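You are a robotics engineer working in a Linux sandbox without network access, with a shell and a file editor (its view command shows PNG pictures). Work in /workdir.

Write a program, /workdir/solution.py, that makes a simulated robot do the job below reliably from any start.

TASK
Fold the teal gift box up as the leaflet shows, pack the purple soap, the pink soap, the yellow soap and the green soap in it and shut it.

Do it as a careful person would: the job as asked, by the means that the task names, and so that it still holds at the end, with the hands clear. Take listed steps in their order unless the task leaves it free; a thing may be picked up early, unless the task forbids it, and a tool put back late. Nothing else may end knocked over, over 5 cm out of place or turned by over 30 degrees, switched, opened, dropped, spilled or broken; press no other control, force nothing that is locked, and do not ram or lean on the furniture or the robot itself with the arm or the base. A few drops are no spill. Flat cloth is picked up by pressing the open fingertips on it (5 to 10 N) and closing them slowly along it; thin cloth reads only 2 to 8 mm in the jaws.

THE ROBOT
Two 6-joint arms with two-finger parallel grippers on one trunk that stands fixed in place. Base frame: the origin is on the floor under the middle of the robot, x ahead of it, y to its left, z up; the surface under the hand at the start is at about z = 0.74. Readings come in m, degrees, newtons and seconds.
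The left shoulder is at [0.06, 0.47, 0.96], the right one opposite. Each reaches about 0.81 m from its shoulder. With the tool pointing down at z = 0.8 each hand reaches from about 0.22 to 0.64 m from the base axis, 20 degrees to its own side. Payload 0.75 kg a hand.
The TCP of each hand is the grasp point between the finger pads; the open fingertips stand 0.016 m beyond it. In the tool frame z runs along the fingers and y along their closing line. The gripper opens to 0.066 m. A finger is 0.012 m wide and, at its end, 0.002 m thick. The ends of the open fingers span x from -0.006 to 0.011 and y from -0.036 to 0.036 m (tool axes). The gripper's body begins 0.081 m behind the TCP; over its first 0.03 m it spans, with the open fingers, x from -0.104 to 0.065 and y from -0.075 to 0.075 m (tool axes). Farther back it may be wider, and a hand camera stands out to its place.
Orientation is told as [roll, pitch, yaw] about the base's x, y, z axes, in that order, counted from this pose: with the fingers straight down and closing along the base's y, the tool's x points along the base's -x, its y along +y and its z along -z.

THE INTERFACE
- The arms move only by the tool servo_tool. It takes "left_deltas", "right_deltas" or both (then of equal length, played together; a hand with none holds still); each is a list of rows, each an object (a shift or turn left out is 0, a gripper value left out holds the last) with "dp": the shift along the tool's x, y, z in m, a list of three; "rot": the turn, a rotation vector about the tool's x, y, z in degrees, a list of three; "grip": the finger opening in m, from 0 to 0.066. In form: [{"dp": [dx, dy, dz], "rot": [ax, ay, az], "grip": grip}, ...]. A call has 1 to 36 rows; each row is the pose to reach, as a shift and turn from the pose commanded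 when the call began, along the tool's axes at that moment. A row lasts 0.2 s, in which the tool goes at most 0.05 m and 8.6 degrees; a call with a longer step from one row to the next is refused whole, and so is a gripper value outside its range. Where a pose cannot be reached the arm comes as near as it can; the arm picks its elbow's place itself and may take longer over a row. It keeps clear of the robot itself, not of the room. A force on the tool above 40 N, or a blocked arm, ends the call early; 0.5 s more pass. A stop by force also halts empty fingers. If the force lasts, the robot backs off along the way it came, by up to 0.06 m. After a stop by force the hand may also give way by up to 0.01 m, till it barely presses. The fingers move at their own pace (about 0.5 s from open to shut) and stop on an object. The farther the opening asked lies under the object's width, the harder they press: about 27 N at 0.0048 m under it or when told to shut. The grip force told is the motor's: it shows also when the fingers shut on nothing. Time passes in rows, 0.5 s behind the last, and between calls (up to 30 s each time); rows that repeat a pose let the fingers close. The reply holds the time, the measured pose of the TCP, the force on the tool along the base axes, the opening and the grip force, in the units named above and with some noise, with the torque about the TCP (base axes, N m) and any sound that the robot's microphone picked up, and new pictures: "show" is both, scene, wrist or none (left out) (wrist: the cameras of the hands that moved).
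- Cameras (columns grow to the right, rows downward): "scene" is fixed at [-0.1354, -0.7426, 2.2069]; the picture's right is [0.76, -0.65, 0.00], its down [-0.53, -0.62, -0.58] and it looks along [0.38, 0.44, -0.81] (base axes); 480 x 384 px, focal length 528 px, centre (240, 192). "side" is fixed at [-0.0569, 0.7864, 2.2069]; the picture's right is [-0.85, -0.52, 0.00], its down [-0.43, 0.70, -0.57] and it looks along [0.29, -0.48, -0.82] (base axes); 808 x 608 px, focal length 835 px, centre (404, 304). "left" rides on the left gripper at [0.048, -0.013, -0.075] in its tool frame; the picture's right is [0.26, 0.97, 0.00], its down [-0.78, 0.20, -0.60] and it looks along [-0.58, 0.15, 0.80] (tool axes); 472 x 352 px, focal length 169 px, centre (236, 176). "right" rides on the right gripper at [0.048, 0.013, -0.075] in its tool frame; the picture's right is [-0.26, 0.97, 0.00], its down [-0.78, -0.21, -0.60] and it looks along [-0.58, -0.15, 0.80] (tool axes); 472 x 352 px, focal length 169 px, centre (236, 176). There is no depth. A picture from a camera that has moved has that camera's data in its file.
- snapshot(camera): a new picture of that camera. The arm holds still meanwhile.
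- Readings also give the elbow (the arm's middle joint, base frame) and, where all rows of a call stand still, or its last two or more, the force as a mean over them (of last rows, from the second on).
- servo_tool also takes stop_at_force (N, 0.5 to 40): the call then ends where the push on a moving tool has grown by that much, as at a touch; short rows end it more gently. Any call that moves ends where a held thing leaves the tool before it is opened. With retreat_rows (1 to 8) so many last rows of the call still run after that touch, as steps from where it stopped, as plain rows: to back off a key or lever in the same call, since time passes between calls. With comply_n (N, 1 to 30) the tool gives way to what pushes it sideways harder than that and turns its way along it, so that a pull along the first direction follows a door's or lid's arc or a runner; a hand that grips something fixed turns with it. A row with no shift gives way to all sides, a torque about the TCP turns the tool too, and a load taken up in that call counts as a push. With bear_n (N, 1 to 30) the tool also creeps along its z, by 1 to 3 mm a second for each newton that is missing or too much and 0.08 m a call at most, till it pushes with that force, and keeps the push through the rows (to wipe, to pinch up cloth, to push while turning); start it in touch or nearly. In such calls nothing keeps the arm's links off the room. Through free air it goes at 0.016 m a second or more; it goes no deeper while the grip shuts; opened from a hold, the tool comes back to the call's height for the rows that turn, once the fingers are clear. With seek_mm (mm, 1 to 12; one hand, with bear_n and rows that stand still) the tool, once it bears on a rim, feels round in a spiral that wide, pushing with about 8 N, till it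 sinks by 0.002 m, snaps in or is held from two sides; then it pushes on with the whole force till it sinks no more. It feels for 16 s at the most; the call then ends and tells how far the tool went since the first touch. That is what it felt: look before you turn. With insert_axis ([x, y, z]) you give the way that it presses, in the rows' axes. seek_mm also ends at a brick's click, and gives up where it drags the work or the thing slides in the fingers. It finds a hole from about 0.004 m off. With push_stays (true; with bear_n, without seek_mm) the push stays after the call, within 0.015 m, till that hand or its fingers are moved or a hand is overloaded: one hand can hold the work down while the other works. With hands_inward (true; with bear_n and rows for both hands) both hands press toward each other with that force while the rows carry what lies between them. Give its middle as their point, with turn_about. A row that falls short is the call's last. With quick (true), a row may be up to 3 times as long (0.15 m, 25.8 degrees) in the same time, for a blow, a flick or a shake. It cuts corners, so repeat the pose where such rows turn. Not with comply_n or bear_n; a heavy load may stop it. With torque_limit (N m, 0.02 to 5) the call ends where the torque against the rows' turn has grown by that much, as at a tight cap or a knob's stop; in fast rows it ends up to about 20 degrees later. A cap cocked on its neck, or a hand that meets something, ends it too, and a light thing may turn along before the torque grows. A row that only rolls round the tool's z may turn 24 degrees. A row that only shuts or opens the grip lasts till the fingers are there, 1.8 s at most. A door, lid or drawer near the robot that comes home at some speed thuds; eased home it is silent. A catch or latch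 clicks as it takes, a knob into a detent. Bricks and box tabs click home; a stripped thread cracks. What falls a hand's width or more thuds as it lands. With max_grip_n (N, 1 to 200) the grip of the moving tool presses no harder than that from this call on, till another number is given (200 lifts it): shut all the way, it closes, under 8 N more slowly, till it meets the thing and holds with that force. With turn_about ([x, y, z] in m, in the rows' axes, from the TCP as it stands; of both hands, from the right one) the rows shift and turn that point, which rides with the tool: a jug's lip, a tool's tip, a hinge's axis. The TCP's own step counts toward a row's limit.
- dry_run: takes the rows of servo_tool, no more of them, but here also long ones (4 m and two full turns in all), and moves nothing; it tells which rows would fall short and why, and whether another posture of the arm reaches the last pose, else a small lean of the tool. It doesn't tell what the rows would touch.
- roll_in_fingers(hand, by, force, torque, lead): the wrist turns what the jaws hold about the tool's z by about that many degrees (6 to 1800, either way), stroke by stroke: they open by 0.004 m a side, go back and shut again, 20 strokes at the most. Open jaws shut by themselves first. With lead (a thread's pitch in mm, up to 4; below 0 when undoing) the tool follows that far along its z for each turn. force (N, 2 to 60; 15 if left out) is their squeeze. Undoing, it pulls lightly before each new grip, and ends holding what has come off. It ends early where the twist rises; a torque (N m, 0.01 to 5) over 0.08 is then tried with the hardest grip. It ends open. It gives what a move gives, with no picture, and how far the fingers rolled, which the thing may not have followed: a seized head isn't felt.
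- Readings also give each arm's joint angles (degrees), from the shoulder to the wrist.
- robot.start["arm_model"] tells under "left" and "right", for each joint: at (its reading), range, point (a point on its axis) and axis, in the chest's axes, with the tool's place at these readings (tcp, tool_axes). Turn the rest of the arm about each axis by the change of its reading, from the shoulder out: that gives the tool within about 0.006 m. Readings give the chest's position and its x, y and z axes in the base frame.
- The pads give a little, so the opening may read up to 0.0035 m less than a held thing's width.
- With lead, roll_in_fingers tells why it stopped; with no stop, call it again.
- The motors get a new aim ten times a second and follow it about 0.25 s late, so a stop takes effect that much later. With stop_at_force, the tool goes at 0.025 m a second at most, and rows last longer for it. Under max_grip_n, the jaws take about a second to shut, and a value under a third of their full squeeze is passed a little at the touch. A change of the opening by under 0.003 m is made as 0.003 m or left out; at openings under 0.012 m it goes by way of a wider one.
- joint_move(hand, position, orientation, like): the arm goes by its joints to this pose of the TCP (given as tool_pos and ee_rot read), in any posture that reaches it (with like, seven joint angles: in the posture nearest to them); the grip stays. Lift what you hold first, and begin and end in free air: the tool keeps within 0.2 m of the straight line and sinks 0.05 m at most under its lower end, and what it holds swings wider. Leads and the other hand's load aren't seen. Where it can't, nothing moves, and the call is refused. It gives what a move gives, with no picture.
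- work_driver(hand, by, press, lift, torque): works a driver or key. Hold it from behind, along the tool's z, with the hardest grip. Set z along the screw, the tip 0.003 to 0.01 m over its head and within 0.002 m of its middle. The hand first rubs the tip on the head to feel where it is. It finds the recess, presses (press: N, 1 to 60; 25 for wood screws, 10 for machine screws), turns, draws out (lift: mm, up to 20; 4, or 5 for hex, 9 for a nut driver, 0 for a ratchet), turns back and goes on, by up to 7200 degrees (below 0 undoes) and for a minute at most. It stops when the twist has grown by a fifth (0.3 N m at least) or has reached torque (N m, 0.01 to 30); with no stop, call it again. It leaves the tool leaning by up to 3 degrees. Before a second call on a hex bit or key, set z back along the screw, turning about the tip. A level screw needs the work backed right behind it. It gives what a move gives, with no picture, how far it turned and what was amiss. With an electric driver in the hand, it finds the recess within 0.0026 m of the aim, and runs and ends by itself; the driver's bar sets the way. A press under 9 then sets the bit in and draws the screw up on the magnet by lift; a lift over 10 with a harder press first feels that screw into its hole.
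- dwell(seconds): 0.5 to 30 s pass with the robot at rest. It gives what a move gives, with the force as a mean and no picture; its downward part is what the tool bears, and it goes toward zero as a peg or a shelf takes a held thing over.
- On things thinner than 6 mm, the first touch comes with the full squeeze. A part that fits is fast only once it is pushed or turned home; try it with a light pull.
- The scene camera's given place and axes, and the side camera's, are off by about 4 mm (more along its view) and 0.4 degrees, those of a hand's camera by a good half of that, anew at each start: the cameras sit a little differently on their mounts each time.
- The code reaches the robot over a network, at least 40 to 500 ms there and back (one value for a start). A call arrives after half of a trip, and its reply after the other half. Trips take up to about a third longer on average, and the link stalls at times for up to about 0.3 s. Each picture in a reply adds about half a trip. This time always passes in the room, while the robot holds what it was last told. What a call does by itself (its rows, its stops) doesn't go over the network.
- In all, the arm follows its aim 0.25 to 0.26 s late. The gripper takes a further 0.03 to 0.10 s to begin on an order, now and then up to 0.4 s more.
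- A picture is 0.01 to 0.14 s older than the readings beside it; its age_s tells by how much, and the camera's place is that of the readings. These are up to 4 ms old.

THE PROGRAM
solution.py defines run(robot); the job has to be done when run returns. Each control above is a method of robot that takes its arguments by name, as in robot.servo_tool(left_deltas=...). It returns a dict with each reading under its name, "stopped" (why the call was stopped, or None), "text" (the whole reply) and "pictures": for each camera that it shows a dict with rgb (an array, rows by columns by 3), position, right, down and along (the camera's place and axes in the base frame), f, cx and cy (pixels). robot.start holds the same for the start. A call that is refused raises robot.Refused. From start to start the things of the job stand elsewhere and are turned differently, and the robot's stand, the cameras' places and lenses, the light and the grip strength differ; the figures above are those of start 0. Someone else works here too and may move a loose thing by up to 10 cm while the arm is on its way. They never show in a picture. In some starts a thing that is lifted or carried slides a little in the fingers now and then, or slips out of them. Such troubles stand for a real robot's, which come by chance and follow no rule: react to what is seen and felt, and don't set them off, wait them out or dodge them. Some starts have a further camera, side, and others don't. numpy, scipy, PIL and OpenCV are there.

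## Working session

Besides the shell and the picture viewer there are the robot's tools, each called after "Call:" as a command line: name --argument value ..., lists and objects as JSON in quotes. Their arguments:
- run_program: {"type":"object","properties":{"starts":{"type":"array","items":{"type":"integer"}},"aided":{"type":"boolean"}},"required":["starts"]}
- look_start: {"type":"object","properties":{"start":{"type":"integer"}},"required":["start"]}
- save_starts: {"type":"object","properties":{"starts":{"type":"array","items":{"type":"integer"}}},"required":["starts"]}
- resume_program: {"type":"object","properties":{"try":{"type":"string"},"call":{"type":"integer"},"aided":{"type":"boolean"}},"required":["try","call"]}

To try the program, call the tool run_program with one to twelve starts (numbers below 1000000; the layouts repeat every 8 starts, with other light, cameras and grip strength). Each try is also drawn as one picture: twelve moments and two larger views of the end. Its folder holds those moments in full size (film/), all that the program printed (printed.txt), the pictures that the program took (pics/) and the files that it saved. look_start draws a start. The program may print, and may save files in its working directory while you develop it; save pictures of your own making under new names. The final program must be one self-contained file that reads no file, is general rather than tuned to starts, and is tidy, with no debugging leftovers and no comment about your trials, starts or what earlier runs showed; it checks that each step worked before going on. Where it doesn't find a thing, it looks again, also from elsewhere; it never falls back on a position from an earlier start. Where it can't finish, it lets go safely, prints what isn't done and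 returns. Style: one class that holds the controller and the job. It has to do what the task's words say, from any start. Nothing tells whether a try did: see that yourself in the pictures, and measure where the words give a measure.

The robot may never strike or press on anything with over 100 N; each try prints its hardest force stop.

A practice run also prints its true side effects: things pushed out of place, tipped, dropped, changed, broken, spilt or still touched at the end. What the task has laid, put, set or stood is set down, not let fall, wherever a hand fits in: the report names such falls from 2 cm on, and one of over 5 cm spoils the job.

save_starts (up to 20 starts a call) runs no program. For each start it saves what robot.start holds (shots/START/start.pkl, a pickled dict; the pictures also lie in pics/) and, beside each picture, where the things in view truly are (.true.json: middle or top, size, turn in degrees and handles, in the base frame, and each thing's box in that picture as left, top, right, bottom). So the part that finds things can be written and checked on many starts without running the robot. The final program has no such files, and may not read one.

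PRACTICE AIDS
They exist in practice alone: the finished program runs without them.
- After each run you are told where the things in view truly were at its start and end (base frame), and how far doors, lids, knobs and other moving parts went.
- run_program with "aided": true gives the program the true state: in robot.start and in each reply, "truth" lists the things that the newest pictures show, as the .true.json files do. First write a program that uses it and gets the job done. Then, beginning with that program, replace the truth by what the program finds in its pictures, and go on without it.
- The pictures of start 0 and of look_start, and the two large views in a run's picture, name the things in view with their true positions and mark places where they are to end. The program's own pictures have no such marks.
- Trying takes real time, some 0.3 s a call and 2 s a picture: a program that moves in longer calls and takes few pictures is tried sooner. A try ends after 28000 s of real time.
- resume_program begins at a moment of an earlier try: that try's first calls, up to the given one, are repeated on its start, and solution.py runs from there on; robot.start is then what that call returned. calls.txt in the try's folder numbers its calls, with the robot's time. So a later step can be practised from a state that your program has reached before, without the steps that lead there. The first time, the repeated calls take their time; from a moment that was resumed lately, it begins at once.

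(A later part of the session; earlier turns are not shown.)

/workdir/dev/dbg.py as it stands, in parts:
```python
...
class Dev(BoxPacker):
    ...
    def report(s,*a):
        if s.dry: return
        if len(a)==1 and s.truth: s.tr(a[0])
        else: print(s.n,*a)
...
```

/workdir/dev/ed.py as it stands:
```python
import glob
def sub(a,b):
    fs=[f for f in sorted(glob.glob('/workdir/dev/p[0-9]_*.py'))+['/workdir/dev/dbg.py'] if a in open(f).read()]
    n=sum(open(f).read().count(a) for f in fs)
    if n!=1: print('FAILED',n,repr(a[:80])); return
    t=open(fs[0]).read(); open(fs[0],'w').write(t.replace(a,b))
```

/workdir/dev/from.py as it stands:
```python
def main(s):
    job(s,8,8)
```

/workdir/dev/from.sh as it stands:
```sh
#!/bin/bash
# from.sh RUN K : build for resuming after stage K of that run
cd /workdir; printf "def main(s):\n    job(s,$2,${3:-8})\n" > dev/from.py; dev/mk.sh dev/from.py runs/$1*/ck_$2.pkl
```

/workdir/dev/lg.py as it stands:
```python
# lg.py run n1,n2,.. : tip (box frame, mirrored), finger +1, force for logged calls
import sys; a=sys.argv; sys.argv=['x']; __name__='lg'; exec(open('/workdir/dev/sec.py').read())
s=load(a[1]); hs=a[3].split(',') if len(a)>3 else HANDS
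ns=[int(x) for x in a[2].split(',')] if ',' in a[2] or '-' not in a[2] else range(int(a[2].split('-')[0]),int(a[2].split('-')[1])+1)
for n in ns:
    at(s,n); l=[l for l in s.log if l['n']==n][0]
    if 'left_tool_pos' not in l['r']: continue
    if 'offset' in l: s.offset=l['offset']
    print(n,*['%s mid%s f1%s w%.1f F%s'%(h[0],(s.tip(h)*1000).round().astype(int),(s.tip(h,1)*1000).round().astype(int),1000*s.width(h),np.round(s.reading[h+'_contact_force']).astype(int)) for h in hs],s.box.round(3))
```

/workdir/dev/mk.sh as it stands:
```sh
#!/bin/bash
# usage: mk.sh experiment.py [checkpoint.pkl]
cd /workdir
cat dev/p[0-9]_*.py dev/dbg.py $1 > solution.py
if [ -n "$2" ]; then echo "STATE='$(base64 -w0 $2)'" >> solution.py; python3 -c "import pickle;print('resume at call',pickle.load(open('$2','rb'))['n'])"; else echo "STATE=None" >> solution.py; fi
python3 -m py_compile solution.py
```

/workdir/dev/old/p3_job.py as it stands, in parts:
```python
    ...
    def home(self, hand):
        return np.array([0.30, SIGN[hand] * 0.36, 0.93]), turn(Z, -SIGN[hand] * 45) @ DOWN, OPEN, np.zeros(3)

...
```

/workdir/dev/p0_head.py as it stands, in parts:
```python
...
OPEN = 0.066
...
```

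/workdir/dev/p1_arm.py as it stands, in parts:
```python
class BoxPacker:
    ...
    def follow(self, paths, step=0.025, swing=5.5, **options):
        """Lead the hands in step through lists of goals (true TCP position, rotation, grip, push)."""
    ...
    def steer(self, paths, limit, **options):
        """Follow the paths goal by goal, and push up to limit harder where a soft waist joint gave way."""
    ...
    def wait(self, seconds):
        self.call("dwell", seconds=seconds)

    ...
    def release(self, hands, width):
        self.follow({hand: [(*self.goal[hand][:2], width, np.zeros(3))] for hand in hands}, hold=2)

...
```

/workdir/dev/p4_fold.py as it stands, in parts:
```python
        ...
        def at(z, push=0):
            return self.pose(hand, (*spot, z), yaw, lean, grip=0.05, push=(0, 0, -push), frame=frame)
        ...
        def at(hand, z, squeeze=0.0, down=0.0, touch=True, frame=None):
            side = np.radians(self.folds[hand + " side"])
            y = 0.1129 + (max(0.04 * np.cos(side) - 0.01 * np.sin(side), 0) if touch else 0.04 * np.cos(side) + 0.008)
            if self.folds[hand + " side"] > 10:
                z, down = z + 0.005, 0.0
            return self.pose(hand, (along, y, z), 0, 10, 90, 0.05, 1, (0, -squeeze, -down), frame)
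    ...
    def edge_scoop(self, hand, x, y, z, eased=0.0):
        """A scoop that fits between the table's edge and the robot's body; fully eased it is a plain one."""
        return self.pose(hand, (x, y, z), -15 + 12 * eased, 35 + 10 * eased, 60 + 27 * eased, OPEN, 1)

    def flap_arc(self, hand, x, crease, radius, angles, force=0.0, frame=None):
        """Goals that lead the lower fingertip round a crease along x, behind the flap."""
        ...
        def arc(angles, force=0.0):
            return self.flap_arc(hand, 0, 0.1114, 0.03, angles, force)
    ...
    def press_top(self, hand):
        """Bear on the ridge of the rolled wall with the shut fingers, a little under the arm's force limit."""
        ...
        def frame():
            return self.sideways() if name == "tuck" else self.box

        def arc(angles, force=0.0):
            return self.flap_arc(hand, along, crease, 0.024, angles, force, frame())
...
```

```bash
cd /workdir/dev; python3 - <<'E'
from ed import sub
sub("return self.flap_arc(hand, along, crease, 0.024, angles, force, frame())","return self.flap_arc(hand, along, crease, radius, angles, force, frame())")
sub("along, crease, spot = -0.04, 0.2087, (0.04, -0.145)","along, crease, radius, spot = -0.04, 0.2087, 0.024, (0.04, -0.145)")
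sub("along, crease, spot = 0.162, 0.107, (0.14, 0.0)","along, crease, radius, spot = 0.162, 0.107, 0.02, (0.14, 0.0)")
sub("self.steer({hand: arc(angle - np.array([25, 12, 4, 0]), 2.5)}, 3, step=0.01)","self.steer({hand: arc(angle - np.array([25, 12, 4, 0]), 2.5)}, 2, step=0.01)")
sub('{hand + " wing": (95, 83)}','{hand + " wing": (101, 93)}')
E
cd ..; dev/from.sh 076_start8 5; cat runs/076_start8/out.txt | sed -n 1,200p | cut -c1-170 | awk 'NR>=60 && NR<=135'
```

```text
resume at call 234
  > 149 every row is in reach
  > 151 every row is in reach
  > 153 every row is in reach
  > 155 every row is in reach
157 ear over | lbe=143 lfe=85 rfe=142 | ([0.33, 0.007, 0.744], -2.0, 1) | err L [ 4 -1  4] R [-2  3  0] Ft -0.4 0.8
162 ins:fold a0.97 n517 mv [-3 -1  1] err [ 0.2 -1.1 -0. ] lbe=84~1(84.7) rfe=85~10(84.2)
== ck 3 call 162 t 335.0
  > 163 every row is in reach
166 app:raise_front a0.98 n502 mv [1 0 0] err [ 1.3 -1.4 -0.1] 
  > 167 every row is in reach
  > 172 left hand would fall short: row 5, 6, 7, 8, 9, 10 (row 5: the arm would meet the robot's body; short by 0.004 m and 0.0 degrees; another posture of the arm reac
  > 173 every row is in reach
  > 175 every row is in reach
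177 front up | front=74 inner=-6 lbe=85 ls=79 rbe=85 rfe=85 rs=79 top=-4 | ([0.333, 0.007, 0.743], -2.0, 1) | err L [ -4   8 -13] R [5 2 4] Ft -0.0 -0.5
  > 178 every row is in reach
  > 180 every row is in reach
184 ins:fold a0.97 n491 mv [ 5  2 -1] err [ 0.4 -1.2 -0.2] front=34~1(31.5)
== ck 4 call 184 t 383.1
187 app:shift_box a0.96 n248 mv [ 2 -1  0] err [ 2.8 -1.7  0.3] 
194 ins:shift_box a0.98 n523 mv [-4  2  0] err [-0.2 -1.   0. ] 
197 app:roll_front a0.98 n351 mv [ 1 -1  0] err [ 0.5 -2.2  0.4] 
  > 202 every row is in reach
205 roll | front=92 inner=15 lfe=102 rfe=108 rs=82 top=54 | ([0.392, 0.0, 0.741], -2.0, 0) | err L [ 2 -2  4] R [ 5 -2  4] Ft 0.9 -0.4
206 roll | inner=45 ls=81 rfe=104 top=49 | ([0.392, 0.0, 0.741], -2.0, 0) | err L [ 0 -3  7] R [ 5 -2  3] Ft 1.5 -0.4
207 roll | inner=62 lfe=98 rfe=102 top=44 | ([0.392, -0.001, 0.741], -2.0, 0) | err L [ 4 -6 14] R [ 6 -2  3] Ft 1.0 -0.9
208 roll | front=90 inner=93 lfe=92 ls=84 rfe=92 rs=85 | ([0.392, 0.0, 0.741], -2.0, 0) | err L [10 -2  6] R [ 5 -1  4] Ft -0.1 -0.7
  > 209 stopped in row 3 (left hand): the held thing left the tool; the commanded pose is now the measured one
210 roll | inner=110 lfe=89 ls=86 rfe=89 rs=87 top=47 | ([0.392, -0.001, 0.741], -1.0, 0) | err L [11  1  3] R [ 6 -1  4] Ft -0.5 -0.8
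  > 211 stopped in row 3 (left hand): the held thing left the tool; the commanded pose is now the measured one
212 roll | inner=121 top=53 | ([0.391, -0.001, 0.741], -1.0, 0) | err L [ 9  3 -1] R [ 6 -1  4] Ft -0.5 -0.9
213 squeezed | top=58 | ([0.39, 0.0, 0.742], -1.0, 0) | err L [ 6  3 -2] R [6 0 4] Ft -0.1 -0.7
219 app:press_top a0.91 n259 mv [3 0 0] err [-0.5 -0.7  0. ] 
221 press 10.0 [-0.2, -3.0, 27.1] [-0.051   0.07    0.0502]
222 press 14.013604321402115 [-5.0, -6.5, 30.0] [-0.0507  0.0698  0.0498]
223 pressed | inner=105 ls=88 top=75 | ([0.389, 0.001, 0.741], 0.0, 0) | err L [ 5  4 -4] R [1 0 7] Ft -0.3 0.2
  > 224 heard: click, click
224 released | inner=98 rs=89 top=81 | ([0.389, 0.001, 0.741], 0.0, 0) | err L [ 1  3 -4] R [2 0 6] Ft -0.4 0.2
227 app:press_top a0.94 n379 mv [2 4 0] err [1.4 1.1 0.1] 
229 press 10.0 [-4.1, 8.0, 25.5] [-0.0521  0.0727  0.0465]
230 press 14.173315134445758 [-2.6, 3.4, 30.0] [-0.052   0.0727  0.0464]
231 pressed | inner=87 top=94 | ([0.389, 0.002, 0.741], 0.0, 0) | err L [0 3 4] R [2 0 5] Ft 0.0 0.2
234 ins:fold a0.98 n641 mv [-2 -2  0] err [-0.2 -1.   0.2] front=90~1(89.3) top=104~8(92.2) inner=90~10(86.8) ls=91~2(89.7) rs=93~2(89.7)
== ck 5 call 234 t 491.5
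237 app:take_tray a0.96 n541 mv [2 0 0] err [ 2.2 -1.3  0.5] 
243 app:get_under a0.96 n216 mv [1 0 0] err [ 2.1 -1.5 -0.4] 
245 tipped | inner=88 top=92 | ([0.345, -0.05, 0.752], -1.0, 10) | err L [ 1  0 -1] R [1 1 0] Ft 0.0 -0.1
250 held | lw=21 | ([0.346, -0.048, 0.742], 0.0, 0) | err L [ 3  5 -3] R [2 2 4] Ft -0.6 0.3
252 steer | lw=134 | ([0.347, -0.048, 0.742], 0.0, 0) | err L [ 5  7 -4] R [3 2 4] Ft -2.0 0.1
253 steer | lw=155 | ([0.347, -0.048, 0.742], 0.0, 0) | err L [ 4  6 -4] R [3 1 4] Ft -2.4 0.1
254 steer | lw=164 | ([0.347, -0.048, 0.742], 0.0, 0) | err L [ 0  0 -1] R [3 2 4] Ft -1.9 0.1
255 steer | lw=169 | ([0.347, -0.048, 0.742], 0.0, 0) | err L [-3 -3 -1] R [3 2 4] Ft -1.3 0.1
256 flap over | lw=171 | ([0.347, -0.048, 0.742], 0.0, 0) | err L [-3 -3 -2] R [3 1 4] Ft -1.2 0.1
260 ins:fold a0.97 n617 mv [-2  1  1] err [-1.  -1.4  0.3] lw=106~2(102.5)
263 app:take_tray a0.97 n517 mv [ 3 -1  0] err [ 2.5 -2.  -0. ] 
269 app:get_under a0.97 n206 mv [-1  3  0] err [2.3 1.6 0.2] 
271 tipped | inner=90 top=90 | ([0.342, 0.051, 0.752], 0.0, 10) | err L [ 0  3 -1] R [-2  1 -1] Ft -0.4 0.4
276 held | lw=102 rw=29 top=88 | ([0.345, 0.047, 0.742], -1.0, 0) | err L [ 2 -2  6] R [-1 -1 -3] Ft 0.1 -0.2
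278 steer | rw=131 | ([0.348, 0.047, 0.742], 0.0, 0) | err L [5 1 5] R [ 6 -8 -3] Ft -0.3 -2.4
279 steer | rw=152 | ([0.348, 0.047, 0.742], 0.0, 0) | err L [5 1 5] R [ 4 -5 -1] Ft -0.3 -2.8
280 steer | rw=168 | ([0.348, 0.047, 0.742], 0.0, 0) | err L [5 1 5] R [-9  8 -1] Ft -0.3 -1.2
281 steer |  | ([0.348, 0.047, 0.742], 0.0, 0) | err L [5 1 5] R [-11  10  -1] Ft -0.3 0.5
282 flap over |  | ([0.348, 0.047, 0.742], 0.0, 0) | err L [5 1 5] R [-10  11  -1] Ft -0.3 0.4
286 ins:fold a0.95 n622 mv [ 1 -6  0] err [-0.9 -0.5 -0.2] rw=89~2(81.2)
289 app:take_tray a0.98 n511 mv [ 3 -2  0] err [ 1.6 -2.1  0.2] 
295 app:get_under a0.96 n308 mv [1 1 1] err [ 0.5 -0.5  0.5] 
297 tipped | inner=92 rw=81 | ([0.382, 0.087, 0.751], -90.0, 9) | err L [ 1 -1  2] R [-2  2  0] Ft 0.0 0.7
302 held | lid=3 top=87 tuck=13 | ([0.391, 0.083, 0.742], 269.0, 0) | err L [3 0 4] R [ 1  0 -2] Ft -0.3 -0.3
304 steer | lid=0 tuck=77 | ([0.394, 0.086, 0.742], 268.0, 0) | err L [3 1 2] R [-2 -5 -5] Ft -0.4 -2.3
305 steer | tuck=100 | ([0.394, 0.086, 0.742], 268.0, 0) | err L [3 1 2] R [-2 -3 -2] Ft -0.4 -2.4
306 steer | tuck=110 | ([0.394, 0.086, 0.742], 268.0, 0) | err L [3 1 2] R [-2 -2 -2] Ft -0.4 -2.5
307 steer | tuck=116 | ([0.394, 0.086, 0.742], 268.0, 0) | err L [3 1 2] R [-2 -2 -2] Ft -0.4 -2.5
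308 flap over | tuck=121 | ([0.394, 0.086, 0.742], 268.0, 0) | err L [3 1 2] R [-2 -1 -2] Ft -0.4 -2.4
312 ins:fold a0.96 n571 mv [14 -1 -2] err [ 2.7 -0.9  0.6] tuck=69~7(71.0)
== ck 6 call 312 t 671.0
315 app:take_tray a0.98 n531 mv [-5  1  0] err [-2.1 -0.1  0.5] 
321 app:get_under a0.98 n259 mv [ 4  6 -1] err [ 1.6  6.  -0.6] 
```

```bash
cd /workdir/dev; python3 - <<'E'
from ed import sub
sub("def edge_scoop(self, hand, x, y, z, eased=0.0):","def edge_scoop(self, hand, x, y, z, eased=0.0, ahead=0.0):")
sub("60 + 27 * eased, OPEN, 1)","60 + 27 * eased, OPEN, 1, (ahead, 0, 0))")
sub("""            return self.edge_scoop(hand, -0.0592 - radius * cos - 0.009 * sin, y, 0.058 * sin - 0.009 * cos, angle / 90)""",
"""            return self.edge_scoop(hand, -0.0592 - radius * cos - 0.009 * sin, y, 0.053 * sin - 0.009 * cos,
                                   min(angle / 90, 1), 1.5 * sin ** 3)""")
sub("[at(angle, 0.094) for angle in range(20, 91, 10)]","[at(angle, 0.094) for angle in range(20, 101, 10)]")
sub("""        self.follow({hand: [at(angle, 0.094) for angle in range(80, 29, -10)]""","""        self.follow({hand: [at(angle, 0.094) for angle in range(90, 29, -10)]""")
E
cd ..; dev/from.sh 076_start8 3
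```

```text
resume at call 162
```

Call:
resume_program --try "076_start8" --call 162 --aided true

```text
start 8: the program ran to its end; ended at 867 s after 241 calls; force stops 0; side effects: none; picture: runs/077_start8/film.png
truly, at the start (base frame, m): teal gift box middle [0.388, -0.002, 0.741], turned -101.0 degrees; purple soap middle [0.404, 0.27, 0.749], turned -46.0 degrees; teal gift box inside top [0.389, -0.002, 0.743], turned -101.0 degrees; pink soap middle [0.604, 0.185, 0.749], turned -60.0 degrees; yellow soap middle [0.395, -0.284, 0.749], turned -68.0 degrees; green soap middle [0.506, -0.23, 0.749], turned -107.0 degrees; teal gift box right side middle [0.363, -0.131, 0.741], turned to 0.0 degrees (shut 90.0, open 0.0); teal gift box right front ear middle [0.283, -0.116, 0.741], turned to 0.0 degrees (shut 90.0, open 0.0); teal gift box right back ear middle [0.441, -0.146, 0.741], turned to 0.0 degrees (shut 90.0, open 0.0); teal gift box left front ear middle [0.333, 0.143, 0.741], turned to 0.0 degrees (shut 90.0, open 0.0); teal gift box front wall middle [0.309, 0.013, 0.741], turned to -0.0 degrees (shut 90.0, open 0.0); teal gift box wall top middle [0.286, 0.018, 0.741], turned to -0.0 degrees (shut 90.0, open 0.0); teal gift box left side middle [0.413, 0.128, 0.741], turned to 0.0 degrees (shut 90.0, open 0.0); teal gift box inner wall middle [0.263, 0.022, 0.741], turned to -0.0 degrees (shut 90.0, open 0.0); teal gift box back wall middle [0.466, -0.017, 0.741], turned to -0.0 degrees (shut 90.0, open 0.0); teal gift box right lid wing middle [0.519, -0.151, 0.741], turned to 0.0 degrees (shut 90.0, open 0.0)
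truly, at the end (base frame, m): teal gift box middle [0.351, -0.048, 0.742], turned -91.0 degrees; purple soap middle [0.404, 0.27, 0.749], turned -46.0 degrees; teal gift box inside top [0.352, -0.048, 0.743], turned -91.0 degrees; pink soap middle [0.555, 0.244, 0.749], turned -90.0 degrees; yellow soap middle [0.395, -0.284, 0.749], turned -68.0 degrees; green soap middle [0.514, -0.25, 0.749], turned -90.0 degrees; teal gift box right side middle [0.349, -0.159, 0.762], turned to 89.6 degrees (shut 90.0, open 0.0); teal gift box right back ear middle [0.407, -0.137, 0.762], turned to 85.0 degrees (shut 90.0, open 0.0); teal gift box right front ear middle [0.294, -0.133, 0.762], turned to 89.5 degrees (shut 90.0, open 0.0); teal gift box left side middle [0.352, 0.064, 0.762], turned to 89.6 degrees (shut 90.0, open 0.0); teal gift box wall top middle [0.295, -0.047, 0.783], turned to 85.8 degrees (shut 90.0, open 0.0); teal gift box left back ear middle [0.41, 0.04, 0.762], turned to 84.2 degrees (shut 90.0, open 0.0); teal gift box right lid wing middle [0.506, -0.172, 0.742], turned to 1.4 degrees (shut 90.0, open 0.0); teal gift box inner wall middle [0.298, -0.047, 0.763], turned to 93.1 degrees (shut 90.0, open 0.0); teal gift box front wall middle [0.291, -0.047, 0.762], turned to 89.3 degrees (shut 90.0, open 0.0); teal gift box back wall middle [0.43, -0.049, 0.742], turned to -0.0 degrees (shut 90.0, open 0.0)
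truly, parts that move: teal gift box right side turns from 90 (shut) to 0 (open) degrees: 0 at the start, -0.1 to 132.8 on the way, 89.6 at the end; teal gift box right front ear turns from 90 (shut) to 0 (open) degrees: 0 at the start, 0 to 142.1 on the way, 89.5 at the end; teal gift box right back ear turns from 90 (shut) to 0 (open) degrees: 0 at the start, -0.4 to 144.2 on the way, 85 at the end; teal gift box left front ear turns from 90 (shut) to 0 (open) degrees: 0 at the start, 0 to 143.5 on the way, 89.5 at the end; teal gift box front wall turns from 90 (shut) to 0 (open) degrees: -0 at the start, -2.6 to 92.2 on the way, 89.3 at the end; teal gift box wall top turns from 90 (shut) to 0 (open) degrees: -0 at the start, -3.7 to 94 on the way, 85.8 at the end; teal gift box left side turns from 90 (shut) to 0 (open) degrees: 0 at the start, 0 to 133.1 on the way, 89.6 at the end; teal gift box inner wall turns from 90 (shut) to 0 (open) degrees: -0 at the start, -5.8 to 120.7 on the way, 93.1 at the end
lock front: the left hand holds 38.0 mm
Trouble the left wing does not stay folded
SUMMARY done 5 calls 403 back=-0 front=89 inner=93 lbe=84 lfe=90 ls=90 lw=28 lid=0 rbe=85 rfe=90 rs=90 rw=1 top=86 tuck=0
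```

```bash
cd /workdir; grep -v "every row" runs/077_start8/out.txt | cut -c1-190
```

```text
166 app:raise_front a0.98 n503 mv [1 0 0] err [ 1.3 -1.4  0.1] 
  > 172 left hand would fall short: row 5, 6, 7, 8, 9, 10 (row 5: the arm would meet the robot's body; short by 0.004 m and 0.0 degrees; another posture of the arm reac
177 front up | front=78 inner=-6 lbe=85 lfe=86 ls=79 rbe=85 rfe=86 rs=78 top=-3 | ([0.339, 0.005, 0.742], -4.0, 0) | err L [  2   9 -11] R [10 -2  4] Ft 0.3 -1.2
184 ins:fold a0.97 n491 mv [ 8  0 -4] err [ 0.3 -0.8  0.1] front=38~1(36.0)
== ck 4 call 184 t 382.8
187 app:shift_box a0.95 n257 mv [ 3 -1  0] err [ 3.2 -1.4  0.4] 
194 ins:shift_box a0.97 n524 mv [-5  0  0] err [-0.4 -0.8  0.3] 
197 app:roll_front a0.98 n352 mv [ 1 -1  0] err [ 0.4 -1.7  0.6] 
206 roll | front=92 inner=15 lfe=102 ls=80 rfe=107 rs=82 top=54 | ([0.389, 0.0, 0.741], -2.0, 0) | err L [ 1 -2  4] R [4 0 3] Ft 1.0 0.1
207 roll | inner=46 rfe=104 top=50 | ([0.389, 0.0, 0.741], -2.0, 0) | err L [ 0 -3  6] R [4 0 3] Ft 1.6 0.0
208 roll | inner=63 lfe=98 rfe=102 top=44 | ([0.389, 0.0, 0.741], -2.0, 0) | err L [ 4 -6 13] R [4 0 3] Ft 1.2 -0.6
209 roll | front=90 inner=92 lfe=93 ls=83 rfe=93 rs=84 | ([0.389, 0.0, 0.741], -2.0, 0) | err L [ 8 -4  9] R [4 0 3] Ft 0.4 -0.4
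210 roll | front=88 inner=104 lfe=89 rfe=89 rs=86 top=46 | ([0.389, 0.0, 0.741], -2.0, 0) | err L [ 9 -3  8] R [4 1 3] Ft 0.2 -0.6
211 roll | inner=114 ls=87 rs=88 top=55 | ([0.389, 0.0, 0.741], -2.0, 0) | err L [ 8 -3  6] R [4 1 3] Ft 0.2 -0.6
212 squeezed | front=91 inner=121 top=58 | ([0.389, 0.0, 0.741], -1.0, 0) | err L [ 6 -2  4] R [4 1 3] Ft 0.4 -0.5
218 app:press_top a0.91 n253 mv [ 3  1 -1] err [-0.7 -1.5  0.7] 
220 press 10.0 [-3.9, -8.3, 29.1] [-0.0508  0.0714  0.0491]
221 pressed | inner=116 top=63 | ([0.389, 0.001, 0.742], -1.0, 0) | err L [ 6 -1  3] R [ 1 -1  7] Ft 0.4 -0.1
222 released | inner=102 top=70 | ([0.389, 0.001, 0.741], -1.0, 0) | err L [5 1 0] R [ 1 -1  6] Ft -0.6 -0.1
225 app:press_top a0.94 n382 mv [1 5 0] err [1.7 0.8 0.2] 
227 press 10.0 [-5.4, 8.1, 28.1] [-0.0515  0.0724  0.0482]
228 press 12.283030960295877 [-6.6, 9.0, 30.4] [-0.0514  0.0724  0.0481]
229 pressed | inner=93 ls=88 top=75 | ([0.388, 0.003, 0.741], 0.0, 0) | err L [0 2 6] R [ 2 -1  6] Ft -0.1 -0.2
232 ins:fold a0.97 n656 mv [ 0 -2  0] err [ 1.2 -0.6 -0. ] front=45~2(52.8) top=65~3(42.5) inner=107~8(69.5) ls=88~2(79.9) rs=90~2(80.0)
235 app:roll_front a0.98 n425 mv [ 0 -3  1] err [ 1.4 -3.1  0.6] 
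242 roll | front=71 inner=75 lfe=85 ls=80 rfe=86 rs=84 top=33 | ([0.393, 0.004, 0.745], -2.0, 2) | err L [ 2  4 -1] R [2 3 4] Ft 0.5 0.6
243 roll | inner=78 ls=82 rs=82 | ([0.392, 0.004, 0.741], -2.0, 0) | err L [ 1  2 -1] R [2 3 4] Ft 0.7 0.5
244 roll |  | ([0.392, 0.004, 0.741], -2.0, 0) | err L [ 2  0 -1] R [2 3 4] Ft 0.7 -0.0
245 roll | inner=81 rs=84 | ([0.392, 0.004, 0.741], -2.0, 0) | err L [5 0 3] R [2 3 3] Ft 0.4 -0.1
246 roll | rs=86 | ([0.392, 0.004, 0.741], -2.0, 0) | err L [8 0 5] R [2 3 3] Ft -0.1 -0.1
247 roll | ls=84 | ([0.392, 0.004, 0.741], -2.0, 0) | err L [11  0  7] R [2 3 3] Ft -0.7 -0.2
249 roll | front=52 inner=88 lfe=83 ls=79 rfe=84 top=19 | ([0.391, 0.004, 0.748], -1.0, 3) | err L [ -7   2 -10] R [2 3 3] Ft 1.6 0.6
250 roll | front=60 inner=91 lfe=87 rs=84 | ([0.393, 0.004, 0.745], -2.0, 2) | err L [-5  1 -6] R [2 3 3] Ft 1.8 0.6
251 roll | front=66 inner=100 lfe=94 ls=82 top=12 | ([0.394, 0.005, 0.742], -2.0, 0) | err L [-1  3 -4] R [2 3 3] Ft 0.9 0.0
252 roll | front=69 lfe=98 ls=84 rfe=88 top=14 | ([0.394, 0.005, 0.741], -2.0, 0) | err L [3 2 2] R [3 4 3] Ft 0.5 -0.1
253 roll | ls=88 rfe=87 rs=86 top=18 | ([0.394, 0.005, 0.741], -2.0, 0) | err L [5 1 4] R [3 4 3] Ft 0.1 0.0
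254 roll | front=66 lfe=95 | ([0.394, 0.005, 0.741], -2.0, 0) | err L [8 1 5] R [3 4 3] Ft -0.4 -0.1
lock front: the left hand holds 38.0 mm
262 ins:fold a0.97 n707 mv [ 6 10 -3] err [ 1.  -0.8  0.1] front=41~2(52.3) top=64~3(26.6) inner=124~8(70.0) ls=88~2(78.9) rs=89~2(78.9)
265 app:roll_front a0.98 n432 mv [ 0 -1  0] err [ 0.9 -1.9  0.5] 
272 roll | front=74 inner=74 lfe=86 ls=79 rs=82 top=32 | ([0.403, 0.01, 0.741], -5.0, 0) | err L [ 3  5 -1] R [2 1 2] Ft 0.0 0.4
273 roll | front=83 inner=81 lfe=94 ls=84 rfe=90 top=35 | ([0.403, 0.01, 0.741], -5.0, 0) | err L [6 3 2] R [2 1 2] Ft -0.2 0.3
274 roll | front=88 inner=97 lfe=89 rs=85 top=45 | ([0.403, 0.01, 0.741], -5.0, 0) | err L [ 5  4 -1] R [2 1 2] Ft -0.0 -0.2
275 roll | inner=104 top=49 | ([0.401, 0.01, 0.741], -4.0, 0) | err L [7 3 3] R [2 1 2] Ft -0.3 -0.3
276 roll | front=89 inner=112 ls=87 rs=87 top=58 | ([0.401, 0.01, 0.741], -4.0, 0) | err L [7 3 3] R [3 1 2] Ft -0.3 -0.4
277 roll | inner=116 top=64 | ([0.401, 0.01, 0.741], -4.0, 0) | err L [9 2 2] R [3 1 2] Ft -0.6 -0.3
278 squeezed |  | ([0.401, 0.01, 0.741], -4.0, 0) | err L [9 3 2] R [3 1 2] Ft -0.6 -0.3
284 app:press_top a0.95 n277 mv [ 6  4 -2] err [ 0.5  1.4 -0.2] 
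286 press 10.0 [-4.0, -6.4, 25.4] [-0.0507  0.0702  0.049 ]
287 press 14.551717060601002 [-1.2, -4.4, 31.2] [-0.0502  0.0699  0.0484]
  > 288 heard: click, click
288 pressed | inner=100 ls=89 rs=89 top=80 | ([0.4, 0.012, 0.742], -3.0, 0) | err L [7 4 1] R [1 0 6] Ft -0.5 0.1
289 released | inner=98 | ([0.4, 0.012, 0.741], -3.0, 0) | err L [3 2 0] R [1 0 6] Ft -0.4 0.1
292 app:press_top a0.98 n389 mv [0 2 2] err [ 2.4 -0.3  0.4] 
294 press 10.0 [-1.4, 5.0, 23.3] [-0.0511  0.0716  0.0463]
295 press 16.389928186868854 [-7.3, 7.4, 29.9] [-0.051   0.0718  0.0461]
296 pressed | inner=87 top=94 | ([0.399, 0.013, 0.741], -3.0, 0) | err L [1 2 4] R [2 1 4] Ft 0.0 0.2
299 ins:fold a0.97 n709 mv [-4  0 -1] err [-1.6 -0.3 -0.1] front=90~1(89.3) top=114~6(92.5) inner=80~6(86.5) ls=91~2(89.7) rs=93~2(89.7)
== ck 5 call 299 t 633.9
302 app:take_tray a0.96 n561 mv [2 0 0] err [ 0.4 -0.7  0.2] 
308 app:get_under a0.94 n217 mv [1 0 0] err [ 1.8 -1.3 -0.3] 
310 tipped |  | ([0.345, -0.049, 0.752], 0.0, 10) | err L [ 1 -1 -1] R [1 0 1] Ft 0.1 -0.2
315 held | inner=89 lw=26 | ([0.345, -0.047, 0.742], 0.0, 0) | err L [ 3  1 -3] R [1 2 4] Ft -0.3 0.4
317 steer | lw=46 | ([0.348, -0.048, 0.742], -1.0, 0) | err L [ 10  19 -11] R [ 4 -1  4] Ft -3.5 -0.2
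318 steer |  | ([0.348, -0.048, 0.742], -1.0, 0) | err L [ 11  20 -11] R [ 4 -2  4] Ft -5.2 -0.2
319 steer | lw=44 | ([0.348, -0.048, 0.742], -1.0, 0) | err L [11 20 -9] R [ 4 -2  4] Ft -5.0 -0.2
320 steer |  | ([0.348, -0.048, 0.742], -1.0, 0) | err L [11 20 -8] R [ 5 -2  4] Ft -4.9 -0.2
321 flap over |  | ([0.348, -0.048, 0.742], -1.0, 0) | err L [11 20 -8] R [ 5 -2  4] Ft -4.9 -0.3
325 ins:fold a0.98 n581 mv [-1  2  0] err [-0.9 -0.8  0.3] lw=20~1(21.5)
328 app:take_tray a0.96 n478 mv [2 0 0] err [ 0.8 -0.8 -0.1] 
334 app:get_under a0.96 n215 mv [ 0 -1  0] err [ 1.7 -1.4 -0.1] 
336 tipped | inner=90 lw=22 top=90 | ([0.343, -0.05, 0.752], 0.0, 10) | err L [ 0 -2  0] R [0 0 0] Ft 0.3 -0.1
341 held | lw=27 | ([0.342, -0.051, 0.742], 1.0, 0) | err L [ 2 -1 -2] R [3 2 4] Ft -0.0 0.3
343 steer | lw=47 | ([0.344, -0.052, 0.742], 0.0, 0) | err L [  8  17 -10] R [ 5 -1  4] Ft -3.0 -0.1
344 steer |  | ([0.344, -0.053, 0.742], 0.0, 0) | err L [  8  16 -11] R [ 5 -1  4] Ft -4.4 -0.1
345 steer | lw=45 | ([0.344, -0.053, 0.742], 0.0, 0) | err L [  8  16 -10] R [ 5 -1  4] Ft -4.4 -0.1
346 steer |  | ([0.344, -0.053, 0.742], 0.0, 0) | err L [ 9 17 -9] R [ 5 -2  4] Ft -4.4 -0.2
347 flap over |  | ([0.344, -0.053, 0.742], 0.0, 0) | err L [ 9 16 -9] R [ 5 -2  4] Ft -4.4 -0.2
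351 ins:fold a0.97 n579 mv [-4 -2  0] err [-1.  -0.8  0.2] lw=22~1(23.5)
354 app:take_tray a0.96 n479 mv [3 0 0] err [ 2.1 -0.8  0.3] 
360 app:get_under a0.96 n216 mv [-1  0  0] err [ 2.2 -1.3 -0.4] 
362 tipped | inner=92 lw=24 top=89 | ([0.342, -0.048, 0.753], 0.0, 10) | err L [ 1 -1  0] R [ 0  0 -1] Ft 0.1 -0.1
367 held | lw=31 | ([0.342, -0.049, 0.742], 1.0, 0) | err L [2 0 1] R [0 2 4] Ft -0.2 0.5
369 steer | lw=48 | ([0.346, -0.05, 0.742], 0.0, 0) | err L [ 11  19 -10] R [ 3 -2  4] Ft -3.5 -0.1
370 steer | lw=46 | ([0.346, -0.05, 0.742], 0.0, 0) | err L [  9  19 -11] R [ 3 -2  4] Ft -5.0 -0.1
371 steer |  | ([0.346, -0.05, 0.742], 0.0, 0) | err L [ 9 19 -9] R [ 4 -2  4] Ft -4.8 -0.1
372 steer | lw=44 | ([0.346, -0.05, 0.742], 0.0, 0) | err L [10 20 -8] R [ 4 -2  4] Ft -4.8 -0.1
373 flap over |  | ([0.346, -0.05, 0.742], -1.0, 0) | err L [11 20 -8] R [ 4 -2  4] Ft -4.9 -0.1
377 ins:fold a0.98 n584 mv [0 1 0] err [-1.1 -1.2  0.3] lw=24~1(25.7)
380 app:take_tray a0.96 n488 mv [2 0 0] err [ 1.  -0.9 -0.1] 
386 app:get_under a0.95 n215 mv [0 0 0] err [ 2.5 -0.9 -0.1] 
388 tipped | inner=93 lw=26 top=87 | ([0.344, -0.049, 0.753], 0.0, 10) | err L [ 0 -1  0] R [1 0 0] Ft 0.2 -0.3
393 held | lw=29 | ([0.345, -0.048, 0.742], 0.0, 0) | err L [1 0 0] R [1 0 4] Ft -0.0 0.2
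395 steer | lw=48 | ([0.349, -0.048, 0.742], -1.0, 0) | err L [ 10  20 -10] R [ 4 -3  4] Ft -3.5 -0.3
396 steer | lw=46 | ([0.349, -0.048, 0.742], -1.0, 0) | err L [  9  19 -11] R [ 4 -3  4] Ft -4.9 -0.3
397 steer | lw=45 | ([0.349, -0.049, 0.742], -1.0, 0) | err L [10 19 -9] R [ 5 -3  4] Ft -4.8 -0.3
398 steer |  | ([0.349, -0.049, 0.742], -1.0, 0) | err L [11 19 -8] R [ 5 -4  4] Ft -4.7 -0.4
399 flap over |  | ([0.35, -0.049, 0.742], -1.0, 0) | err L [11 19 -8] R [ 5 -4  4] Ft -4.7 -0.4
403 ins:fold a0.98 n583 mv [3 3 0] err [-1.4 -1.1  0.4] lw=26~1(27.7)
Trouble the left wing does not stay folded
SUMMARY done 5 calls 403 back=-0 front=89 inner=93 lbe=84 lfe=90 ls=90 lw=28 lid=0 rbe=85 rfe=90 rs=90 rw=1 top=86 tuck=0
```

```bash
cd /workdir; for r in runs/06[1-9]* runs/07*; do [ -f $r/out.txt ] && grep -E "^[0-9]+ (press |pressed|released|squeezed)|click" $r/out.txt | cut -c1-100 | sed "s/^/$(basename $r) /" | awk '{print}' | grep -v "lid=" | head -12; done | sed -E 's/\| \(\[.*//; s/([0-9]\.[0-9])[0-9]{6,}/\1/' | awk '{k=$1; $1=""; if(k!=p){printf "\n%s:",k; p=k}; printf "%s;",$0}' | cut -c1-600
```

```text
063_start3: 213 squeezed | top=58; 221 press 10.0 [-3.0, -5.2, 25.1] [-0.0543 0.0712 0.0477]; > 222 heard: click, click; 222 press 15.0 [-8.4, -8.1, 30.3] [-0.054 0.0712 0.0469]; 223 pressed | inner=99 ls=89 top=82; 224 released | inner=96; 229 press 10.0 [-5.8, 7.7, 24.0] [-0.0507 0.0729 0.0461]; 230 press 14.9 [-7.7, 8.5, 28.8] [-0.0506 0.0729 0.0459]; 231 pressed | inner=87 rs=90 top=94;
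067_start5: 193 squeezed | front=91 top=58; 201 press 10.0 [-3.2, -7.1, 25.5] [-0.0515 0.0715 0.0478]; 202 press 14.4 [-5.8, -5.9, 27.9] [-0.0512 0.0715 0.0474]; 203 press 17.1 [-0.4, -2.5, 30.7] [-0.0503 0.0712 0.0464]; > 204 heard: click, click; 204 pressed | inner=101 ls=89 top=80; 205 released | inner=98; 210 press 10.0 [-2.3, 5.2, 21.8] [-0.0515 0.0722 0.0462]; 211 press 17.3 [-7.0, 7.3, 31.6] [-0.0514 0.0723 0.0459]; 212 pressed | inner=87 rs=90 top=94;
069_start1: 201 squeezed | front=91 inner=122 ls=87 rs=87 top=57; > 209 heard: click, click; 209 press 10.0 [-1.2, -3.1, 24.4] [-0.0501 0.0723 0.0463]; 210 press 15.8 [1.4, -1.2, 30.1] [-0.0499 0.0722 0.0458]; 211 pressed | inner=89 ls=89 rs=89 top=92; 212 released |; 217 press 10.0 [-1.9, 4.8, 23.1] [-0.0517 0.0723 0.0443]; 218 press 16.5 [-1.3, 4.9, 30.7] [-0.0516 0.0722 0.044 ]; 219 pressed | inner=87 top=94;
071_start6: 177 squeezed | front=91 inner=123 ls=87 rs=87 top=55; > 185 heard: click, click; 185 press 10.0 [-6.5, -7.8, 20.9] [-0.0506 0.0712 0.0458]; 186 press 16.8 [-5.1, -4.8, 27.3] [-0.0506 0.0711 0.0455]; 187 press 20.2 [-1.0, -1.7, 28.4] [-0.0502 0.0709 0.0448]; 188 press 23.3 [-6.8, -5.2, 29.2] [-0.0499 0.0709 0.0443]; 189 pressed | inner=86 ls=90 rs=90 top=94; 190 released |; 195 press 10.0 [-0.3, 2.9, 23.6] [-0.0514 0.0725 0.045 ]; 196 press 16.4 [1.6, 0.6, 28.8] [-0.0512 0.0725 0.045 ]; 197 press 19.3 [-10.9, 10.3, 32.1] [-0.0512 0.0725 0.045 ]; 198 pressed |;
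072_start2: 188 squeezed | front=91 inner=122 ls=87 rs=89 top=57;
073_start7: 203 squeezed | inner=123 ls=87 top=52; 333 squeezed | front=78 inner=22 rfe=88 rs=88 top=9;
075_start7: 236 squeezed | inner=122; 244 press 10.0 [-4.7, -8.4, 27.0] [-0.0503 0.0722 0.0484]; 245 press 13.0 [-0.8, -4.0, 29.4] [-0.0499 0.072 0.0481]; > 246 heard: click, click; 246 press 15.3 [4.2, 0.4, 28.4] [-0.0489 0.0718 0.0468]; 247 press 18.3 [-4.4, -5.8, 31.8] [-0.0489 0.0718 0.0467]; 248 pressed | inner=100 top=81; 249 released | inner=96 top=82; 254 press 10.0 [-3.2, 6.0, 21.6] [-0.0522 0.0725 0.045 ]; 255 press 17.2 [-7.7, 7.4, 29.3] [-0.052 0.0724 0.0449]; 256 pressed | inner=87 top=94;
076_start8: 213 squeezed | top=58; 221 press 10.0 [-0.2, -3.0, 27.1] [-0.051 0.07 0.0502]; 222 press 14.0 [-5.0, -6.5, 30.0] [-0.0507 0.0698 0.0498]; 223 pressed | inner=105 ls=88 top=75; > 224 heard: click, click; 224 released | inner=98 rs=89 top=81; 229 press 10.0 [-4.1, 8.0, 25.5] [-0.0521 0.0727 0.0465]; 230 press 14.1 [-2.6, 3.4, 30.0] [-0.052 0.0727 0.0464]; 231 pressed | inner=87 top=94;
077_start8: 212 squeezed | front=91 inner=121 top=58; 220 press 10.0 [-3.9, -8.3, 29.1] [-0.0508 0.0714 0.0491]; 221 pressed | inner=116 top=63; 222 released | inner=102 top=70; 227 press 10.0 [-5.4, 8.1, 28.1] [-0.0515 0.0724 0.0482]; 228 press 12.2 [-6.6, 9.0, 30.4] [-0.0514 0.0724 0.0481]; 229 pressed | inner=93 ls=88 top=75; 278 squeezed |; 286 press 10.0 [-4.0, -6.4, 25.4] [-0.0507 0.0702 0.049 ]; 287 press 14.5 [-1.2, -4.4, 31.2] [-0.0502 0.0699 0.0484]; > 288 heard: click, click; 288 pressed | inner=100 ls=89 rs=89 top=80;
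```

```bash
cd /workdir; head -20 dev/sec.py; python3 dev/lg.py 077_start8 314-319 left; python3 dev/lg.py 076_start8 249-256 left
```

```text
# side section (box x-z plane) of card and hands at logged calls: sec.py run n1,n2,.. [y0 y1]
import sys,glob,pickle
src=''.join(open(f).read() for f in sorted(glob.glob('/workdir/dev/p[0-9]_*.py')))+open('/workdir/dev/dbg.py').read(); exec(src); exec(open('/workdir/dev/geo.py').read())
from PIL import Image,ImageDraw
def load(run):
    d=pickle.load(open(glob.glob('/workdir/runs/%s*/log.pkl'%run)[0],'rb')); s=Dev.__new__(Dev); s.__dict__.update(d); s.truth={}; s.n=0; return s
def at(s,n):
    s.truth={}
    for l in s.log:
        if l['n']>n: break
        s.n=l['n']; s.note(l['r']); last=l
        if 'left_tool_pos' in l['r']: s.reading=l['r']
    s.offset=last.get('offset',s.offset)
    s.folds={**last['folds'],**{k:t['now'] for k,t in s.truth.items() if 'now' in t and k in PANELS}}
    for k,t in s.truth.items():
        if 'now' in t and k not in PANELS: pass
    s.box=s.tbox()+(s.tdelta if s.tdelta is not None else 0)
if __name__=='__main__':
    s=load(sys.argv[1]); ns=[int(a) for a in sys.argv[2].split(',')]; ax=int(sys.argv[3]) if len(sys.argv)>3 else 0
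    c0=float(sys.argv[4]) if len(sys.argv)>4 else 0; K=int(sys.argv[5]) if len(sys.argv)>5 else 2400
314 l mid[169  96  27] f1[170 119   4] w65.9 F[-8  5  4] [ 0.338 -0.048  0.741  0.517]
315 l mid[169  97  25] f1[169 120   2] w65.9 F[-6  4  3] [ 0.34  -0.046  0.741  0.517]
316 l mid[171  89  30] f1[170 113   7] w65.9 F[-14  18   4] [ 0.343 -0.046  0.741 -0.799]
317 l mid[172  88  28] f1[171 111   5] w65.9 F[-16  18   4] [ 0.343 -0.046  0.741 -0.799]
318 l mid[172  86  25] f1[171 109   2] w65.9 F[-14  21   3] [ 0.343 -0.046  0.741 -1.032]
319 l mid[172  85  24] f1[171 108   1] w65.9 F[-16  22   7] [ 0.343 -0.046  0.741 -1.032]
249 l mid[167 102  26] f1[167 125   3] w65.9 F[-8  4  4] [ 0.339 -0.049  0.741 -0.01 ]
250 l mid[167 101  25] f1[167 125   1] w65.9 F[-6  5  2] [ 0.342 -0.047  0.741  0.285]
251 l mid[167  71  39] f1[167  95  16] w65.9 F[-13  14   6] [ 0.342 -0.047  0.741  0.052]
252 l mid[167  70  38] f1[167  93  15] w65.9 F[-14  14   6] [ 0.342 -0.047  0.741  0.052]
253 l mid[167  65  34] f1[167  89  11] w65.9 F[-13  14   7] [ 0.342 -0.047  0.741  0.052]
254 l mid[162  57  34] f1[163  81  11] w65.9 F[-2  7  6] [ 0.342 -0.047  0.741  0.052]
255 l mid[159  54  32] f1[160  78   9] w65.9 F[-7  8  6] [ 0.342 -0.047  0.741  0.052]
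256 l mid[159  54  31] f1[160  77   8] w65.9 F[-4  5  6] [ 0.342 -0.047  0.741  0.052]
```

```bash
cd /workdir/dev; python3 - <<'E'
from ed import sub
sub("""            return self.flap_arc(hand, along, crease, radius, angles, force, frame())""",
"""            return self.flap_arc(hand, along, crease, np.interp(angles, [60, 110], [0.028, 0.023]), angles, force, frame())""")
sub("along, crease, radius, spot = -0.04, 0.2087, 0.024, (0.04, -0.145)","along, crease, spot, extra = -0.04, 0.2087, (0.04, -0.145), 3")
sub("along, crease, radius, spot = 0.162, 0.107, 0.02, (0.14, 0.0)","along, crease, spot, extra = 0.162, 0.107, (0.14, 0.0), 1")
sub("self.steer({hand: arc(angle - np.array([25, 12, 4, 0]), 2.5)}, 2, step=0.01)","self.steer({hand: arc(angle - np.array([25, 12, 4, 0]), 2.5)}, extra, step=0.01)")
sub('''    def flap_arc(self, hand, x, crease, radius, angles, force=0.0, frame=None):''','''    def flap_arc(self, hand, x, crease, radii, angles, force=0.0, frame=None):''')
sub('''        for angle in angles:
            sin, cos = np.sin(np.radians(angle)), np.cos(np.radians(angle))
            push''','''        for radius, angle in np.broadcast(radii, angles):
            sin, cos = np.sin(np.radians(angle)), np.cos(np.radians(angle))
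            push''')
sub('''        self.wait(5)
        self.report("front up")''','''        self.wait(10)
        self.report("front up")''')
sub('''        self.press_top(other)
        self.release([hand], 0.02)
''','''        self.press_top(other)
        for down in (10, 15, 19):
            self.follow({hand: [(*self.goal[hand][:3], -down * Z)]}, hold=8)
            self.report("dragged")
        self.wait(3)
        self.release([hand], 0.02)
''')
sub('''        self.wait(8)
        self.report("pressed")

    def lock_front''','''        self.wait(4)
        self.report("pressed")

    def lock_front''')
sub('''            missing = 33 - np.linalg.norm(self.reading[hand + "_contact_force"])
            if missing < 3:''','''            missing = 34 - np.linalg.norm(self.reading[hand + "_contact_force"])
            if missing < 2.5:''')
sub('''        """Roll the front wall over the ears and press its tabs home."""''','''        """Roll the front wall over the ears and press its tabs home; the pinching hand helps by dragging the inner wall down."""''')
E
cd ..; grep -E "^== ck" runs/077_start8/out.txt; dev/from.sh 077_start8 4
```

```text
== ck 4 call 184 t 382.8
== ck 5 call 299 t 633.9
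resume at call 184
```

Call:
resume_program --try "077_start8" --call 184 --aided true

```text
start 8: the program ran to its end; ended at 1227 s after 392 calls; force stops 0; side effects: none; picture: runs/078_start8/film.png
truly, at the start (base frame, m): teal gift box middle [0.388, -0.002, 0.741], turned -101.0 degrees; purple soap middle [0.404, 0.27, 0.749], turned -46.0 degrees; teal gift box inside top [0.389, -0.002, 0.743], turned -101.0 degrees; pink soap middle [0.604, 0.185, 0.749], turned -60.0 degrees; yellow soap middle [0.395, -0.284, 0.749], turned -68.0 degrees; green soap middle [0.506, -0.23, 0.749], turned -107.0 degrees; teal gift box right side middle [0.363, -0.131, 0.741], turned to 0.0 degrees (shut 90.0, open 0.0); teal gift box right front ear middle [0.283, -0.116, 0.741], turned to 0.0 degrees (shut 90.0, open 0.0); teal gift box right back ear middle [0.441, -0.146, 0.741], turned to 0.0 degrees (shut 90.0, open 0.0); teal gift box left front ear middle [0.333, 0.143, 0.741], turned to 0.0 degrees (shut 90.0, open 0.0); teal gift box front wall middle [0.309, 0.013, 0.741], turned to -0.0 degrees (shut 90.0, open 0.0); teal gift box wall top middle [0.286, 0.018, 0.741], turned to -0.0 degrees (shut 90.0, open 0.0); teal gift box left side middle [0.413, 0.128, 0.741], turned to 0.0 degrees (shut 90.0, open 0.0); teal gift box inner wall middle [0.263, 0.022, 0.741], turned to -0.0 degrees (shut 90.0, open 0.0); teal gift box back wall middle [0.466, -0.017, 0.741], turned to -0.0 degrees (shut 90.0, open 0.0); teal gift box right lid wing middle [0.519, -0.151, 0.741], turned to 0.0 degrees (shut 90.0, open 0.0)
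truly, at the end (base frame, m): teal gift box middle [0.384, 0.041, 0.741], turned -176.0 degrees; purple soap middle [0.458, 0.043, 0.752], turned -178.0 degrees; teal gift box inside top [0.384, 0.039, 0.743], turned -176.0 degrees; pink soap middle [0.409, 0.039, 0.752], turned -176.0 degrees; yellow soap middle [0.307, 0.03, 0.752], turned -177.0 degrees; green soap middle [0.355, 0.037, 0.752], turned -177.0 degrees; teal gift box wall top middle [0.38, 0.096, 0.783], turned to 80.9 degrees (shut 90.0, open 0.0); teal gift box front wall middle [0.38, 0.1, 0.762], turned to 89.4 degrees (shut 90.0, open 0.0); teal gift box lid flap middle [0.386, 0.002, 0.887], turned to 31.0 degrees (shut 90.0, open 0.0); teal gift box lid middle [0.388, -0.027, 0.826], turned to 55.5 degrees (shut 90.0, open 0.0); teal gift box inner wall middle [0.38, 0.093, 0.764], turned to 98.0 degrees (shut 90.0, open 0.0); teal gift box left front ear middle [0.465, 0.102, 0.761], turned to 89.5 degrees (shut 90.0, open 0.0); teal gift box right front ear middle [0.295, 0.091, 0.761], turned to 89.5 degrees (shut 90.0, open 0.0); teal gift box back wall middle [0.388, -0.031, 0.758], turned to 52.4 degrees (shut 90.0, open 0.0); teal gift box left lid wing middle [0.491, -0.005, 0.823], turned to 100.4 degrees (shut 90.0, open 0.0); teal gift box left side middle [0.494, 0.048, 0.762], turned to 91.9 degrees (shut 90.0, open 0.0)
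truly, parts that move: teal gift box right side turns from 90 (shut) to 0 (open) degrees: 0 at the start, 0 to 91.9 on the way, 91.9 at the end; teal gift box right front ear turns from 90 (shut) to 0 (open) degrees: 0 at the start, 0 to 106.5 on the way, 89.5 at the end; teal gift box right back ear turns from 90 (shut) to 0 (open) degrees: 0 at the start, 0 to 110.7 on the way, 89.3 at the end; teal gift box left front ear turns from 90 (shut) to 0 (open) degrees: 0 at the start, 0 to 101.7 on the way, 89.5 at the end; teal gift box front wall turns from 90 (shut) to 0 (open) degrees: -0 at the start, -0 to 92 on the way, 89.4 at the end; teal gift box wall top turns from 90 (shut) to 0 (open) degrees: -0 at the start, -3.7 to 93.9 on the way, 80.9 at the end; teal gift box left side turns from 90 (shut) to 0 (open) degrees: 0 at the start, 0 to 91.9 on the way, 91.9 at the end; teal gift box inner wall turns from 90 (shut) to 0 (open) degrees: -0 at the start, -5.8 to 120.8 on the way, 98 at the end
shut lid: the left hand holds 26.0 mm
Trouble the back does not stay folded
SUMMARY done 8 calls 576 back=52 front=89 inner=98 lbe=89 lfe=90 ls=92 lw=100 lid=56 rbe=89 rfe=90 rs=92 rw=102 top=81 tuck=31
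```

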